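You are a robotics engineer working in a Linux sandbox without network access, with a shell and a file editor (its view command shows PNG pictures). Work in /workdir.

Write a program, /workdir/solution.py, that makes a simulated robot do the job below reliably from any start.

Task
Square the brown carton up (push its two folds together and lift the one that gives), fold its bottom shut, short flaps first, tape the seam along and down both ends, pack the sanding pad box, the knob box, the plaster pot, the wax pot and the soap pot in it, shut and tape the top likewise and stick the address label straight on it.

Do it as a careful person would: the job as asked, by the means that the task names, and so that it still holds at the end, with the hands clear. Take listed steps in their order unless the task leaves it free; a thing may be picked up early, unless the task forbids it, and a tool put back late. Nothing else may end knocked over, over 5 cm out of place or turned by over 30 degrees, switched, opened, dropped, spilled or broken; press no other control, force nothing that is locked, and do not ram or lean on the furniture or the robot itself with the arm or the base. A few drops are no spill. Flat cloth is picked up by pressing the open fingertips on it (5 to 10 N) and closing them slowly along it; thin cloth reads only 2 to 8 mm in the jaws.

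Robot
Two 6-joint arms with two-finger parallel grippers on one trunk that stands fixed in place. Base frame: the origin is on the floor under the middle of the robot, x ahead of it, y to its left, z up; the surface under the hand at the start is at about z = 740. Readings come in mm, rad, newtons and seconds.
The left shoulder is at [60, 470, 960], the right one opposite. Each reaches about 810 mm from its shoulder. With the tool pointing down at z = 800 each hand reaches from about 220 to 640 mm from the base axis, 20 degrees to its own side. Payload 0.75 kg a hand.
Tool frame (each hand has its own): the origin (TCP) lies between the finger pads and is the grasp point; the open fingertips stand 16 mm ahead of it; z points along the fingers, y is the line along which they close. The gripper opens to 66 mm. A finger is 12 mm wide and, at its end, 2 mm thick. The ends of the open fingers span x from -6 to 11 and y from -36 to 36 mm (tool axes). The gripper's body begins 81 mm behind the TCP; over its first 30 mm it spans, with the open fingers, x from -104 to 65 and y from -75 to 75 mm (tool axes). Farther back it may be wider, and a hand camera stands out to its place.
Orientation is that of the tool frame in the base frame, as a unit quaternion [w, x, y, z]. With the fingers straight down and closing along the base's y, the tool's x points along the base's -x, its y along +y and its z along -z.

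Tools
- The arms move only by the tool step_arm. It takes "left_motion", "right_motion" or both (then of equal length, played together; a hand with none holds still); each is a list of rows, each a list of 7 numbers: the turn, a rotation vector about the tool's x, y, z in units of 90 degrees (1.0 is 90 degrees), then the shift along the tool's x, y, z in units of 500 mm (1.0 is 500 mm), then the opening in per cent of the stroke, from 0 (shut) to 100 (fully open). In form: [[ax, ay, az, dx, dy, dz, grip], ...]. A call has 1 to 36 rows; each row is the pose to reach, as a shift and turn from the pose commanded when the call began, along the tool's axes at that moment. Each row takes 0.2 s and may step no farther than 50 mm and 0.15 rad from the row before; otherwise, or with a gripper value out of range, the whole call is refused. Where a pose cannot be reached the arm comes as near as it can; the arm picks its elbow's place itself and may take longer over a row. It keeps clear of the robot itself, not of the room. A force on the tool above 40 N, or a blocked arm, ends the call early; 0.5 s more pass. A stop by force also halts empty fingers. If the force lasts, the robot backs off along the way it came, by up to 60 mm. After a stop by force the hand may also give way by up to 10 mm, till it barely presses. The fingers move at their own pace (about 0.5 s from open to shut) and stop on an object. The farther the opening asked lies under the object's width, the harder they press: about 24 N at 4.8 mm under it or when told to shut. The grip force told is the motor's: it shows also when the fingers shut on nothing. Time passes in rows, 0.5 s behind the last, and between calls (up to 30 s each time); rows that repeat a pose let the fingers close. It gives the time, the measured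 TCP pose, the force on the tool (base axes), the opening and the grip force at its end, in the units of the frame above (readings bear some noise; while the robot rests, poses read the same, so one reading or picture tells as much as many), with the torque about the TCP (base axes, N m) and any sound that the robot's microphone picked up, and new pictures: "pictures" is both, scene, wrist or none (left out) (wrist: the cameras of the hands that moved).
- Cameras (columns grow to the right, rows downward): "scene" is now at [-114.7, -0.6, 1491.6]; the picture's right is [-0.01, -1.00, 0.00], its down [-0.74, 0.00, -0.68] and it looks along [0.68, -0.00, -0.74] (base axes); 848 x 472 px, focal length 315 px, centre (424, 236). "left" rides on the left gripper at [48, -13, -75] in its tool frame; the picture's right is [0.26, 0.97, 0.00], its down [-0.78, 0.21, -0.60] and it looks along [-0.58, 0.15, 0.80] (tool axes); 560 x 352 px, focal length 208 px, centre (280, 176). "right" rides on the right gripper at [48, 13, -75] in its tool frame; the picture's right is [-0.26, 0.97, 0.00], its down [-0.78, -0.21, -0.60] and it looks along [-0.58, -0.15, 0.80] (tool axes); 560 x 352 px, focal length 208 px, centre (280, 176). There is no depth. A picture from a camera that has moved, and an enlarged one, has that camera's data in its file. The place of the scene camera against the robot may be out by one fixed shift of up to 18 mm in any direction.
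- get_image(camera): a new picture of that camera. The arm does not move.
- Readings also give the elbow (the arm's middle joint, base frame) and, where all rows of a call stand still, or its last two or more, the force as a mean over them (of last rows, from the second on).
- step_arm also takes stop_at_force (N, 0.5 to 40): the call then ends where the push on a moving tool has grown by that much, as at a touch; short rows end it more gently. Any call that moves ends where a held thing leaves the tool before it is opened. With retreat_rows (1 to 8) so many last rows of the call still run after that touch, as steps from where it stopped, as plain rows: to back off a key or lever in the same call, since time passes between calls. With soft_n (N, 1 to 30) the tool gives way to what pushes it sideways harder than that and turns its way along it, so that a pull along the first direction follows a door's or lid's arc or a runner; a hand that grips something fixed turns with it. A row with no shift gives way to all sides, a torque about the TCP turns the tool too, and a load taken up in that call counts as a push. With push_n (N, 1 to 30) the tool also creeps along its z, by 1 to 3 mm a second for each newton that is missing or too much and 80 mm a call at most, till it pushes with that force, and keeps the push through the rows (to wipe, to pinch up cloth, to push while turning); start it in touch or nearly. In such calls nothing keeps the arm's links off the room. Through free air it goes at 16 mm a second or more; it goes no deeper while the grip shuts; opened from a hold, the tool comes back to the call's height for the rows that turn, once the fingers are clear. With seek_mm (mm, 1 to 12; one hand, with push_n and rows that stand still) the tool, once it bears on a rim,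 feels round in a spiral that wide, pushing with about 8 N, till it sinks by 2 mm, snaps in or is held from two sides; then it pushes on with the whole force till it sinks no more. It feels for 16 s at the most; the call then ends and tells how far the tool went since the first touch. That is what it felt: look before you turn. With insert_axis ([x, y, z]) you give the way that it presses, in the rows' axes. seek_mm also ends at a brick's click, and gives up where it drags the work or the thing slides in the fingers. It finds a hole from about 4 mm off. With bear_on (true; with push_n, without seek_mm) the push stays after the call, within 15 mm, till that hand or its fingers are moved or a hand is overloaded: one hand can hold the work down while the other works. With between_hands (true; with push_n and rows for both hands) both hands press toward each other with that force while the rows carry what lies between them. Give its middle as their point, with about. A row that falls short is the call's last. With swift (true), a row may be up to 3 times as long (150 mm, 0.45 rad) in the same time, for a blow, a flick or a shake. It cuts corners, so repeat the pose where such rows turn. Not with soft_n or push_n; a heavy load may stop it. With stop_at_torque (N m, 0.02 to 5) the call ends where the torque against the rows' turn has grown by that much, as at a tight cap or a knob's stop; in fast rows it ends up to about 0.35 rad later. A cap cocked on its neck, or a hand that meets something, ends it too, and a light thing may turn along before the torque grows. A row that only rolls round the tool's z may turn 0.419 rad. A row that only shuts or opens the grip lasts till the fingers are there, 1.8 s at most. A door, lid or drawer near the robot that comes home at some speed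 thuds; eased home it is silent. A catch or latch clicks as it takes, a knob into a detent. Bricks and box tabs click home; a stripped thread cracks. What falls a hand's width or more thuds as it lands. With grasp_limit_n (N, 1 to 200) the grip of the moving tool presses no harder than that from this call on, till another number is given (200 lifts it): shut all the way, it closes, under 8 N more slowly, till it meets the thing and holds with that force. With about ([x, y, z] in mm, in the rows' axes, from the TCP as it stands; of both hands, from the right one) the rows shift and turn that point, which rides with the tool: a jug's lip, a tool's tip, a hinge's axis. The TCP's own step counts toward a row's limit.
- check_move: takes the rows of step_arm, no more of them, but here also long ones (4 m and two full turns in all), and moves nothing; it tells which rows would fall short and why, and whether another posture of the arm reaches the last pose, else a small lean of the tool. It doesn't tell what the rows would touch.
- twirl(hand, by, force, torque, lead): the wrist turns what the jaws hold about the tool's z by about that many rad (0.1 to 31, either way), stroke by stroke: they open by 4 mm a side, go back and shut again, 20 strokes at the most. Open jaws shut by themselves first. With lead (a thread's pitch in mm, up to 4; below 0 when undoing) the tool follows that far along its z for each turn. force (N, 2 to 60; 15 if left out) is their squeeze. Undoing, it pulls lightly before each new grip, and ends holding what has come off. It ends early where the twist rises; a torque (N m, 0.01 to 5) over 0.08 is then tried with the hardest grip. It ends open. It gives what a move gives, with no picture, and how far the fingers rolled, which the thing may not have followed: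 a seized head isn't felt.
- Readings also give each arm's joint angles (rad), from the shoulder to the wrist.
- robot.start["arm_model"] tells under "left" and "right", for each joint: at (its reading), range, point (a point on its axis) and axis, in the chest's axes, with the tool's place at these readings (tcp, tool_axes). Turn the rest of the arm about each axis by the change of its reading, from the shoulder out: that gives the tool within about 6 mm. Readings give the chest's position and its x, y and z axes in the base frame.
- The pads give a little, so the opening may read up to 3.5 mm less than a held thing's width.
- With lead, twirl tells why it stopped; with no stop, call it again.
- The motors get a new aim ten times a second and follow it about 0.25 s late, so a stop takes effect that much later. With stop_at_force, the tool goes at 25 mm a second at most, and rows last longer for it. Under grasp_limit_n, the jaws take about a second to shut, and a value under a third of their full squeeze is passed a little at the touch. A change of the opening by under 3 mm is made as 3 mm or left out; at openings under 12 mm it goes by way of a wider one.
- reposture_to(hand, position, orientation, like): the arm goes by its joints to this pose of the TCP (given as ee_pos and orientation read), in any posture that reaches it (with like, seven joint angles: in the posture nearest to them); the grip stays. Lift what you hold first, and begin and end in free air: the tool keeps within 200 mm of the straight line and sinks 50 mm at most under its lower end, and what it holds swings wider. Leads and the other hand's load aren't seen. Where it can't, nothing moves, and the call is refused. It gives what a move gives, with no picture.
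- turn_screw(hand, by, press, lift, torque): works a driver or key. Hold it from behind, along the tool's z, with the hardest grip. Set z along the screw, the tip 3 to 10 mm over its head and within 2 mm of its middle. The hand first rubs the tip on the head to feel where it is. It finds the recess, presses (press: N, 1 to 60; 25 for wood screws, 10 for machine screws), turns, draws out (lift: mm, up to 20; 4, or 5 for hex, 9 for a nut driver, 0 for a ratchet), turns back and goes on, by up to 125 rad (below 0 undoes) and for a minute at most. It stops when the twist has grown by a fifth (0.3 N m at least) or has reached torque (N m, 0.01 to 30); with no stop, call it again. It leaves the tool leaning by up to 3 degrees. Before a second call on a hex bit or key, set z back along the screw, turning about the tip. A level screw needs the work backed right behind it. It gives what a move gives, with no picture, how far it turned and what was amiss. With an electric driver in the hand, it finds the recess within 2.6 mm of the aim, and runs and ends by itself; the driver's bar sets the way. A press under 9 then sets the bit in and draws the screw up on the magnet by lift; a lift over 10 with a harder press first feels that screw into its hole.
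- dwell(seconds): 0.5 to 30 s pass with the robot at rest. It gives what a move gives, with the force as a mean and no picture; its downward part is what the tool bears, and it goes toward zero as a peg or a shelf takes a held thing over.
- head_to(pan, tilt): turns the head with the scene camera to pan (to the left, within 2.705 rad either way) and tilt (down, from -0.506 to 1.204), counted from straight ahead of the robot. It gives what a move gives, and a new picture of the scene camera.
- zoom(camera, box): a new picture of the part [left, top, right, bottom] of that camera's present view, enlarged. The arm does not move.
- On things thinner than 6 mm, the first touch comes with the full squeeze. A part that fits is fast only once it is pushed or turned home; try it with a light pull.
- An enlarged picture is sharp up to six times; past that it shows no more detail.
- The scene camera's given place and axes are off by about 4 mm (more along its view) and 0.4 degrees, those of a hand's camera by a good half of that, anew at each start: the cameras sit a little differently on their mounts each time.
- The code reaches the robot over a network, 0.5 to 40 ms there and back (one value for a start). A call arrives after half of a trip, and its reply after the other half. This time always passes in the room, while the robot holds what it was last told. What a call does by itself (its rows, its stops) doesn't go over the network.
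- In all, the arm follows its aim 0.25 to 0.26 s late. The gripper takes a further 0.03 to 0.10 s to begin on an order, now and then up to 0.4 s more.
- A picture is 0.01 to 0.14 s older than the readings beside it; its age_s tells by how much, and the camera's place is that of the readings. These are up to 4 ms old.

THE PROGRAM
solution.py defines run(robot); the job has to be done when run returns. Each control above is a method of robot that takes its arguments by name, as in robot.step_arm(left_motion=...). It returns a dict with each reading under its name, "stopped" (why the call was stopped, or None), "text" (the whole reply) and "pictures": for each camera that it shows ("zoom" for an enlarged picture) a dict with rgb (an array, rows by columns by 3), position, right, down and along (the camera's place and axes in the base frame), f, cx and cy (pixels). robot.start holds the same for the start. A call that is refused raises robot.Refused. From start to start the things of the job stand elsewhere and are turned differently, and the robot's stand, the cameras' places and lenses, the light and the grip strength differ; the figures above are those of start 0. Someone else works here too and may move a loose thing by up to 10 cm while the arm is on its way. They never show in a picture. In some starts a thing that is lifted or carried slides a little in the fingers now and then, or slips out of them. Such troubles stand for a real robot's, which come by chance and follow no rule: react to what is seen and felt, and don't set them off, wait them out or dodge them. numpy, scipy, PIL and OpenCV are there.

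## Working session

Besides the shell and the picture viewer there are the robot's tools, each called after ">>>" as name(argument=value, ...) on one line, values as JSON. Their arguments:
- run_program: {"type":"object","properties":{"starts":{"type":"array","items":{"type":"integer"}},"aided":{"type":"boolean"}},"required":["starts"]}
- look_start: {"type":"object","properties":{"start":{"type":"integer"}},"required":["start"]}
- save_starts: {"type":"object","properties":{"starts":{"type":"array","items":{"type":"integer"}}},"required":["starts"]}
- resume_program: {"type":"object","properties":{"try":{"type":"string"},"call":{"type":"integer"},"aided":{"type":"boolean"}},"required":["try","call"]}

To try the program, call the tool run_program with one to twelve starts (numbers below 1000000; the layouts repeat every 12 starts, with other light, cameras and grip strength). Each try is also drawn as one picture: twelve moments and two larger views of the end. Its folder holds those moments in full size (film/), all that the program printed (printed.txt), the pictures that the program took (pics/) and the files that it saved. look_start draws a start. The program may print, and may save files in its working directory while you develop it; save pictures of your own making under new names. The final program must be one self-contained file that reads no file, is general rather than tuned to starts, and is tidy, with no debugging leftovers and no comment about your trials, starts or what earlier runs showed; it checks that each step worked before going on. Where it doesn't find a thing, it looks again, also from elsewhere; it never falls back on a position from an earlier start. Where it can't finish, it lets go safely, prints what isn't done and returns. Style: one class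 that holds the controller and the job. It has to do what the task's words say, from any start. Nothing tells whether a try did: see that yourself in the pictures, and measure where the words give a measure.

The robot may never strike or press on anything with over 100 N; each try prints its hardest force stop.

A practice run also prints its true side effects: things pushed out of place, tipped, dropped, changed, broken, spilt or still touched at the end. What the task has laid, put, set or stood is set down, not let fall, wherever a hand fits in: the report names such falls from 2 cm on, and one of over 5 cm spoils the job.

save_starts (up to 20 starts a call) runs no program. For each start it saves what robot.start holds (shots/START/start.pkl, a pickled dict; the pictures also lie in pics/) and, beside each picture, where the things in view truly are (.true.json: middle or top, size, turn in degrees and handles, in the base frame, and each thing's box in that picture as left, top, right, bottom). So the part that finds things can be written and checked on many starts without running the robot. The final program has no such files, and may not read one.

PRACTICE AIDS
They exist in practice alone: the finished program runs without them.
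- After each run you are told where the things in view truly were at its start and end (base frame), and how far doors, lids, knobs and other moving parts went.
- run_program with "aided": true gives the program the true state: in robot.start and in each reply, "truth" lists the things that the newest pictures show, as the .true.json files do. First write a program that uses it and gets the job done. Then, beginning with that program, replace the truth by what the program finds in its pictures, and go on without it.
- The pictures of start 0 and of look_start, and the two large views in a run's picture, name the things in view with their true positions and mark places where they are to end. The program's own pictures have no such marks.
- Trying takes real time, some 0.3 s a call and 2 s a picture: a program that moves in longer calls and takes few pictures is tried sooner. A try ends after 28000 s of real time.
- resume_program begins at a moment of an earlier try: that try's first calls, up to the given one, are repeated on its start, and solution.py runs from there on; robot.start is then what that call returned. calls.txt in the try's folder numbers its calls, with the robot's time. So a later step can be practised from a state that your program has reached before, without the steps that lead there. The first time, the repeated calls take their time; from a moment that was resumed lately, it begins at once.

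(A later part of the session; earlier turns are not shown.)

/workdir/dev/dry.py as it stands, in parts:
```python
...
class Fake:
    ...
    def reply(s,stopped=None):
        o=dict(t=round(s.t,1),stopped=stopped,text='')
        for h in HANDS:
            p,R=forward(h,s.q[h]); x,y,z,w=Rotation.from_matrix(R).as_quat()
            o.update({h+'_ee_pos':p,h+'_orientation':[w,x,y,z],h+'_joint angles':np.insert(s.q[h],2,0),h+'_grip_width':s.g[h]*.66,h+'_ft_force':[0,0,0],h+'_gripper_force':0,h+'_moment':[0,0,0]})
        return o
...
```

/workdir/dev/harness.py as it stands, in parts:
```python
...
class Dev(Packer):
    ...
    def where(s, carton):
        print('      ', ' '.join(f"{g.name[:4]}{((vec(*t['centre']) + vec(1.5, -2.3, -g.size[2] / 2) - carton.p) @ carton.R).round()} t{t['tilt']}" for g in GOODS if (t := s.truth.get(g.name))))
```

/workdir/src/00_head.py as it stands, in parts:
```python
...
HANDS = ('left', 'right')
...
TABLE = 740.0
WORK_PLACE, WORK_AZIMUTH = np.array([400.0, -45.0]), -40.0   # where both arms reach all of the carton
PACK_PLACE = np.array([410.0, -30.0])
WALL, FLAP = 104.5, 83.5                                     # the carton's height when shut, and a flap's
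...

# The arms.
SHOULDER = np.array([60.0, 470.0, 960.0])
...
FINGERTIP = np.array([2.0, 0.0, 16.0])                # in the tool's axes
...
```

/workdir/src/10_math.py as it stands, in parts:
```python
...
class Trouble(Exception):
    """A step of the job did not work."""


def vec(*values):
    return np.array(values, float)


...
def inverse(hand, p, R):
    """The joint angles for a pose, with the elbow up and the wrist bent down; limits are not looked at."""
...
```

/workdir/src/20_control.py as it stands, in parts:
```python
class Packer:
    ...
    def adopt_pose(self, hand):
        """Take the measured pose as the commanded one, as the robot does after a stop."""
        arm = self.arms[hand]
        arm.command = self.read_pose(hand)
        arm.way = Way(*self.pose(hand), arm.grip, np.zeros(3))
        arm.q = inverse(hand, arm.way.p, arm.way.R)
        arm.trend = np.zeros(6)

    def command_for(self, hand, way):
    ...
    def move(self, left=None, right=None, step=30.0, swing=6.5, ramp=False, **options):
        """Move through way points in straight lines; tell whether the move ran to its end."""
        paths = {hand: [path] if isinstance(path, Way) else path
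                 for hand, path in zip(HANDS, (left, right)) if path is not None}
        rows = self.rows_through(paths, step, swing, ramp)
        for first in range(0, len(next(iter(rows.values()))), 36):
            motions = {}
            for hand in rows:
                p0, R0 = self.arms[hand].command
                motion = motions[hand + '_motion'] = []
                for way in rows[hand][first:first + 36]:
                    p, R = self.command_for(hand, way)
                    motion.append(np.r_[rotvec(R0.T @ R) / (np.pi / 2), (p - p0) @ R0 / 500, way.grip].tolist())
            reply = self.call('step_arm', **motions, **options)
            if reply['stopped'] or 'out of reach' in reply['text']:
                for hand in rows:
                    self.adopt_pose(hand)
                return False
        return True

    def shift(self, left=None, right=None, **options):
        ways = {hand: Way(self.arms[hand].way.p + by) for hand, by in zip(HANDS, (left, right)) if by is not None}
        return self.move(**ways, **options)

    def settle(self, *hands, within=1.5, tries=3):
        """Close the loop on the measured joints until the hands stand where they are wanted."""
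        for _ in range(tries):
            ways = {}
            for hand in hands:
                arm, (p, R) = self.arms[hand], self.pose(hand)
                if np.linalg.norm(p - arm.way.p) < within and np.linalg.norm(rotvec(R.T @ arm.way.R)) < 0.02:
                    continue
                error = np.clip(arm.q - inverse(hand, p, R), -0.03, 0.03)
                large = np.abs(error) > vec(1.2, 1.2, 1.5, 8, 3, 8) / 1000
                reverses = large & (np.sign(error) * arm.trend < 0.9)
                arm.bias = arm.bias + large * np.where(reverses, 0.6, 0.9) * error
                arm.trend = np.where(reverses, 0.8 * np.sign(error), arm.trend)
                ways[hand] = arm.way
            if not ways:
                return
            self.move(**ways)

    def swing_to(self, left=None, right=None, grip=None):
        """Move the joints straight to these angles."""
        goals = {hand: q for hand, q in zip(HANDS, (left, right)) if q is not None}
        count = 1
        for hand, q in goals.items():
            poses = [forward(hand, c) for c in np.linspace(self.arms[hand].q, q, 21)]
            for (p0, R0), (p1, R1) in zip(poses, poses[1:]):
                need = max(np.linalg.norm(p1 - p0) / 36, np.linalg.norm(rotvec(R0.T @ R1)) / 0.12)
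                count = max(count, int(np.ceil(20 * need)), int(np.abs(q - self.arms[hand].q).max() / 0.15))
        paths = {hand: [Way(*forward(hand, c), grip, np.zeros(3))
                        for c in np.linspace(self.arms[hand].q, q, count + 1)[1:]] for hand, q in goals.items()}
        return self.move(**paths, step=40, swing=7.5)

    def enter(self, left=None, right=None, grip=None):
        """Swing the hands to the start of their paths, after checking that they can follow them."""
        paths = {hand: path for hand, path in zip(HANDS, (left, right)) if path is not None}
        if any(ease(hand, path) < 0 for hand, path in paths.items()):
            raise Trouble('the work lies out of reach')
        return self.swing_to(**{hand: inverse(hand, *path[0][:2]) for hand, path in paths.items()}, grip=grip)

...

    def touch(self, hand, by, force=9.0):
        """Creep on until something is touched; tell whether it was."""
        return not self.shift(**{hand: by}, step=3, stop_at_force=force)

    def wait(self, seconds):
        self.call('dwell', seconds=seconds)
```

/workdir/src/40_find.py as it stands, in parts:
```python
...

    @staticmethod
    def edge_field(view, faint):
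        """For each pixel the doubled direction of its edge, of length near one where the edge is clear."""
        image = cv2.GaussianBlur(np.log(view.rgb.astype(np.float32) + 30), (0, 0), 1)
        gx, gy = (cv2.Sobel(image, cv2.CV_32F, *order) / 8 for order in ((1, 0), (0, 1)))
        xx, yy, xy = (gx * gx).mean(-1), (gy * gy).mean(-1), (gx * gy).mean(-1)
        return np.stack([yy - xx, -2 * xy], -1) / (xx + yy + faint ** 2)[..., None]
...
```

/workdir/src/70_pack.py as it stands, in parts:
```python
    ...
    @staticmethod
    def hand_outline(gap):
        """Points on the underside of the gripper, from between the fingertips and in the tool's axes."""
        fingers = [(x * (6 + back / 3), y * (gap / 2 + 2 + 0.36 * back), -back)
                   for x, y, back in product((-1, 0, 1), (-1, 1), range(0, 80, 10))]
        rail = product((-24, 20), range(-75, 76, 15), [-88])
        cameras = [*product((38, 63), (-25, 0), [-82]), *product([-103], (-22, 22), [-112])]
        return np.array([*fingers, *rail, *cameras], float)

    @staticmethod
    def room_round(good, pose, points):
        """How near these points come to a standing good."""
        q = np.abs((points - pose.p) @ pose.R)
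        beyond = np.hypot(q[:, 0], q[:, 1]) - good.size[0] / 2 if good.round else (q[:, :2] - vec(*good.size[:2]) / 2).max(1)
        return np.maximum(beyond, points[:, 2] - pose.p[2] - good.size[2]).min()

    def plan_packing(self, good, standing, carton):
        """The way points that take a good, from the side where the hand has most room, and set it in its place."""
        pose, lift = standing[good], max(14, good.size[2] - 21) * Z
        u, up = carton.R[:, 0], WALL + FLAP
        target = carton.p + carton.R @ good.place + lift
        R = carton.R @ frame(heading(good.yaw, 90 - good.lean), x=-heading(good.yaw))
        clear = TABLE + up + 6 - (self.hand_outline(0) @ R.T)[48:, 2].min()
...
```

```bash
cd /workdir; cp -r src tmp/src_old; python - <<'E'
p='src/00_head.py'; s=open(p).read()
i=s.index("WORK_PLACE, WORK"); j=s.index("# The arms.")
s=s[:i]+'''WALL, FLAP = 106.0, 83.5                 # the carton's height when shut, and what upright flaps add to it
BOTTOM_UP, UPRIGHT = FLAP, 0.0           # the height of the walls over the table in the carton's two positions
WORK_AZIMUTH = -40.0                     # turned so, and at these places, both arms reach all of the carton
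WORK_PLACE = {BOTTOM_UP: np.array([400.0, -42.0]), UPRIGHT: np.array([410.0, -30.0])}

# The goods. place is where each goes in the carton: along, across and above the table. The hand barely fits
# between the flaps, so it points in at yaw from the carton's length and at lean from the vertical.
Thing = namedtuple('Thing', 'name size round colour place yaw lean', defaults=(None,) * 4)
GOODS = (Thing('sanding pad box', (85, 50, 34), False, (70, 110, 55), (69, 0, 7), 0, 28),
         Thing('knob box', (50, 45, 40), False, (150, 52, 40), (72, 0, 41), 0, 28),
         Thing('plaster pot', (54, 54, 62), True, (212, 204, 186), (-8, 38, 3.5), 58, 32),
         Thing('wax pot', (54, 54, 40), True, (198, 160, 60), (-61, -2, 7), 5, -8),
         Thing('soap pot', (42, 42, 68), True, (66, 115, 160), (-3, -37, 3.5), -61, 27))
BOARD = TABLE + 9                        # the goods stand on it

# The tape gun, in its own axes: x from the handle to the head, z along the roll's axle.
HANDLE, ROLLER, ROLL = np.array([[-48.0, -18.5, 0.0], [141.5, -50.5, 0.0], [38.0, 9.5, 0.0]])
GUN_PARTS = ((Thing('roll', (106, 106, 56), True), (38, 9.5, -29)),
             (Thing('handle', (130, 22, 43), False), (-88, -18.5, -29)))
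RED, ORANGE, WHITE = (165, 35, 30), (175, 100, 35), (225, 222, 220)

'''+s[j:]
open(p,'w').write(s)

p='src/20_control.py'; s=open(p).read()
s=s.replace('''        arm.q = inverse(hand, arm.way.p, arm.way.R)
        arm.trend = np.zeros(6)
''','''        arm.q = inverse(hand, arm.way.p, arm.way.R)
        arm.trend, arm.bias = np.zeros((2, 6))
''')
s=s.replace('''"""Move through way points in straight lines; tell whether the move ran to its end."""''','''"""Move through way points in straight lines."""''')
s=s.replace('''            if reply['stopped'] or 'out of reach' in reply['text']:
                for hand in rows:
                    self.adopt_pose(hand)
                return False
        return True
''','''            if reply['stopped'] or 'out of reach' in reply['text']:
                for hand in HANDS if reply['stopped'] else rows:
                    self.adopt_pose(hand)
                raise Stopped(reply['stopped'] or 'an arm fell short')
''')
s=s.replace("        return self.move(**ways, **options)","        self.move(**ways, **options)").replace("        return self.move(**paths, step=40","        self.move(**paths, step=40").replace("        return self.swing_to(","        self.swing_to(")
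s=s.replace("arm.bias = arm.bias + large * np.where(reverses, 0.6, 0.9) * error","arm.bias = np.clip(arm.bias + large * np.where(reverses, 0.6, 0.9) * error, -0.04, 0.04)")
s=s.replace('''        return not self.shift(**{hand: by}, step=3, stop_at_force=force)
''','''        try:
            self.shift(**{hand: by}, step=3, stop_at_force=force)
        except Stopped:
            return True
        return False
''')
s=s.replace('''    def touch(self''','''    @staticmethod
    def per_hand(stages):
        """A list of way points for both hands, as one path for each hand."""
        return {hand: [stage[hand] for stage in stages] for hand in stages[0]}

    def touch(self''')
open(p,'w').write(s)

p='src/10_math.py'; s=open(p).read()
s=s.replace('''    """A step of the job did not work."""
''','''    """A step of the job did not work."""


class Stopped(Trouble):
    """A move did not run to its end."""
''')
s+='''

def hand_outline(gap):
    """Points on the underside of the gripper, in the tool's axes."""
    fingers = [(x * (6 + back / 3), y * (gap / 2 + 2 + 0.36 * back), -back)
               for x, y, back in product((-1, 0, 1), (-1, 1), range(0, 80, 10))]
    rail = product((-24, 20), range(-75, 76, 15), [-88])
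    cameras = [*product((38, 63), (-25, 0, 25), [-82]), *product([-103], (-22, 22), [-112])]
    return FINGERTIP + [*fingers, *rail, *cameras]


def room_round(things, points):
    """How near a set of points comes to any of these pairs of a standing thing and its pose."""
    room = np.inf
    for thing, pose in things:
        x, y, z = np.moveaxis((points - pose.p) @ pose.R, -1, 0)
        length, width, height = thing.size
        beside = np.hypot(x, y) - length / 2 if thing.round else np.maximum(abs(x) - length / 2, abs(y) - width / 2)
        room = np.minimum(room, np.maximum(beside, z - height).min(-1))
    return room
'''
open(p,'w').write(s)
E
sed -n 1,16p src/20_control.py; tail -42 src/10_math.py | head -24
```

```text
class Packer:
    """The controller of both arms, the robot's sight and the job."""

    def __init__(self, robot):
        self.robot = robot
        self.reading = robot.start
        self.scene_error = np.zeros(6)
        self.arms = {}
        for hand in HANDS:
            self.arms[hand] = SimpleNamespace(offset=np.zeros(6), mount=np.zeros(6), bias=np.zeros(6), grip=100.0,
                                              weight=0.0, contact=np.zeros(3))
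            self.adopt_pose(hand)

    # ---------------------------------------------------------------- arm control

    def call(self, control, **arguments):
def chain(*points):
    """The lines from each point to the next."""
    return list(zip(points, points[1:]))


def ring(centre, radius, first=0.0, last=360.0, count=12):
    return [centre + radius * heading(azimuth) for azimuth in np.linspace(first, last, count + 1)]


def rectangle(centre, length, width):
    return [centre + vec(x * length, y * width, 0) / 2 for x, y in ((-1, -1), (1, -1), (1, 1), (-1, 1), (-1, -1))]




def box_edges(corners, eye):
    """The edges that are seen from eye of an upright box with these top corners round the z axis."""
    lines = chain(*corners)
    for a, b in chain(*corners):
        if (eye - a)[:2] @ (a + b)[:2] > 0:
            lines += chain(a, a - a * Z, b - b * Z, b)
    return lines
```

```bash
cd /workdir; sed -n '/^def run/,$p' runs/036_start6/solution.py; cat runs/036_start6/log.txt | cut -c1-200 | head -30; sed -n '/^def run/,$p' runs/031_start6/solution.py; sed -n '/def stand_up/,/^    # ---/p' runs/031_start6/solution.py
```

```text
def run(robot):
    b=Dev(robot,'031_start6/stand'); OBST['carton']=((398,-46),-38.5,(247,177,270),0)
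    b.fold_flaps(Way(vec(398,-46,TABLE+186),turn(Z,-38.5))); b.save('shut')
    if DRY:
        OBST.clear(); b.park(); b.fold_flaps(Way(vec(398,-46,TABLE+105),turn(Z,-38.5)))
[92] 1 | l tip[293.8 -51. 934.8] e[ 1.3 0. -1.4] 0.5d F[ 1. -6. 15.] w65.3 | r tip[ 415.3 -154. 932.7] e[-1.7 -3.7 -3.2] 2.8d F[ 0. 1. 13.] w65.3
     1 carton [341.0, -113.0, 876.0] yaw -37.0 tilt 90 bb:0 fb:2 lb:107 lt:0 lw:88 rb:109 rt:0 rw:88
       pose [398.  -48.3 740. ] -37.5
[94] 2 | l tip[294.2 -50.5 935.1] e[ 1.6 0.5 -1.2] 0.6d F[ 2. -4. 14.] w65.0 | r tip[ 416.4 -137.7 943.2] e[-3.5 -3.5 -3.4] 3.9d F[-8. -4. 10.] w65.3
     2 carton [341.0, -113.0, 876.0] yaw -37.0 tilt 90 bb:0 bw:92 fb:23 lb:107 lt:0 lw:88 rb:105 rw:88
       pose [398.  -48.3 740. ] -37.5
[96] 3 | l tip[295.2 -49. 935.1] e[ 2.6 2. -1.1] 0.7d F[ 1. -3. 15.] w65.3 | r tip[ 423.9 -125.7 942.8] e[-3.8 -4.4 -6.3] 3.4d F[-9. -6. 10.] w65.0
     3 carton [342.0, -112.0, 876.0] yaw -37.0 tilt 90 bb:0 bw:92 fb:49 lb:107 lt:0 lw:88 rb:106 rw:88
       pose [399.  -46.8 740. ] -37.7
[98] 4 | l tip[295.5 -48.6 935.1] e[ 2.9 2.4 -1.1] 0.8d F[ 1. -2. 15.] w65.3 | r tip[ 425. -125.7 937.8] e[-6.2 -1.3 -4.9] 3.1d F[-4. -1. 12.] w48.3
     4 carton [343.0, -111.0, 876.0] yaw -37.0 tilt 90 bb:0 bw:92 fb:58 lb:107 lw:88 rb:102 rt:0 rw:88
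       pose [399.5 -46.3 740. ] -37.3
saved near at call 99 t 164.1 wall 32
[101] 5 | l tip[ 412.4 45.7 1001.3] e[3.1 1.6 7.7] 1.1d F[ 1. -1. 3.] w65.9 | r tip[ 427.5 -126.9 936.5] e[-3.7 -2.5 -6.1] 3.2d F[-9. -2. 11.] w49.9
     5 carton [347.0, -106.0, 876.0] yaw -40.0 tilt 90 bb:0 bw:90 fb:56 lb:87 lw:90 rb:105 rt:0 rw:90
       pose [404.  -41.3 740. ] -39.8
[103] 6 | l tip[371.7 -8.1 977.7] e[10.2 7.8 6.1] 1.4d F[3. 3. 6.] w65.9 | r tip[ 427. -129. 936.6] e[-4.1 -4.5 -6. ] 3.6d F[-9. -4. 13.] w50.2
     6 carton [343.0, -114.0, 876.0] yaw -37.0 tilt 90 bb:51 bw:92 fb:58 lb:89 lw:88 rb:105 rt:0 rw:88
       pose [399.5 -48.8 740. ] -36.5
[105] 7 | l tip[359.8 -10. 971.1] e[5.5 3. 7.8] 1.4d F[ 7. -3. 5.] w65.9 | r tip[ 427.1 -129.1 936.4] e[-4. -4.6 -6.2] 3.6d F[-7. -2. 12.] w49.6
     7 carton [343.0, -114.0, 876.0] yaw -36.0 tilt 90 bb:52 bw:92 fb:59 lb:89 lw:88 rb:105 rt:0 rw:88
       pose [399.  -48.8 740. ] -36.6
[107] 8 | l tip[348.7 -16. 971.9] e[-5.5 -2.8 8.5] 1.3d F[ 3. -2. 3.] w65.9 | r tip[ 465.5 -189.1 1001.8] e[-1.1 -0. 0.7] 0.5d F[11. 3. 1.] w61.8
     8 carton [335.0, -121.0, 876.0] yaw -36.0 tilt 90 bb:52 bw:92 fb:58 lb:89 lt:0 lw:88 rb:89 rw:88
       pose [390.  -54.8 740. ] -36.0
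[109] 9 | l tip[348.9 -12.1 934.3] e[-2.1 -3.3 5.3] 0.8d F[ 1. -3. 14.] w54.7 | r tip[ 465.2 -189.2 1001.5] e[-1.4 -0.1 0.4] 0.4d F[10. 3. -0.] w61.8
     9 carton [335.0, -120.0, 876.0] yaw -36.0 tilt 90 bb:90 bw:92 fb:89 lb:90 lt:0 lw:88 rb:90 rw:88
       pose [390.5 -54.3 740. ] -35.6
saved shut at call 110 t 179.7 wall 72
def run(robot):
    b=Dev(robot,'026_start6/sq')
    b.swing_to(*[np.radians([20,-10,110,0,80,0])]*2)
    b.state('lying'); s=Way(vec(443,-14,TABLE),turn(Z,-89)) if DRY else b.tpose()
    b.stand_up(s)
    b.state('stands','r2'); b.save('stand')
    c=Way(vec(*WORK_PLACE,TABLE),turn(Z,WORK_AZIMUTH)) if DRY else b.tpose()
    b.fold_flaps(Way(c.p+186*Z,c.R)); b.save('shut')
    def stand_up(self, sleeve):
        """Take the lying sleeve by its short bottom flaps, stand it bottom up and turn it to the work place."""
        def holds(centre, height, azimuth, roll, depth=28, grip=0.0, dips=(20, 20)):
            R = turn(Z, azimuth) @ turn(X, -roll)
            return {hand: tip_at(vec(*centre, TABLE + height) + R @ vec(-SIDE[hand] * 121.75, depth - 131, 0),
                                 R @ frame(heading(90, dip), x=-Z), grip) for hand, dip in zip(HANDS, dips)}

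        start, azimuth, middle = sleeve.p[:2], azimuth_of(sleeve.R[:, 0]), vec(385, -15)
        approach = [holds(start, height, azimuth, 0, depth, 80, (dip, dip))
                    for height, depth, dip in ((210, -25, 30), (132, -16, 26), (122, 20, 22), (88.5, 28, 20))]
        rolling = [holds(start + f * (middle - start), 88.5 * np.cos(f * np.pi / 2) + 135 * np.sin(f * np.pi / 2)
                         + 36 * np.sqrt(f * (1 - f)), azimuth + f * wrap(-90 - azimuth), 90 * f)
                   for f in np.linspace(0, 1, 7)]
        turning = [holds(middle + f * (WORK_PLACE - middle), height, -90 + f * (WORK_AZIMUTH + 90), 90, dips=(10, -25))
                   for f, height in ((0, 135), (0, 147), (0.33, 147), (0.67, 147), (1, 147), (1, 134))]
        self.enter(**self.per_hand(approach + rolling + turning), grip=80)
        self.move(**approach[1])
        self.settle(*HANDS, within=2.5)
        self.move(**self.per_hand(approach[2:]), step=15)
        self.move(**rolling[0])
        self.move(**self.per_hand(rolling[1:-1]), step=20, swing=5)
        self.move(**rolling[-1], step=8, swing=3)
        self.move(Way(grip=45.0), Way(grip=45.0))
        self.move(**{hand: way._replace(grip=45.0) for hand, way in turning[0].items()})
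        self.move(**turning[0])
        self.rep('regripped'); self.state('regripped', 'r0')
        self.move(**self.per_hand(turning[1:-1]), step=20, swing=5)
        self.move(**turning[-1], step=5)
        self.rep('down'); self.state('down', 'r1')
        self.move(Way(grip=60.0), Way(grip=60.0))
        self.move(**holds(WORK_PLACE, 134, WORK_AZIMUTH, 90, -40, 60, (10, -25)), step=20)

    # ---------------------------------------------------------------- folding the flaps
```

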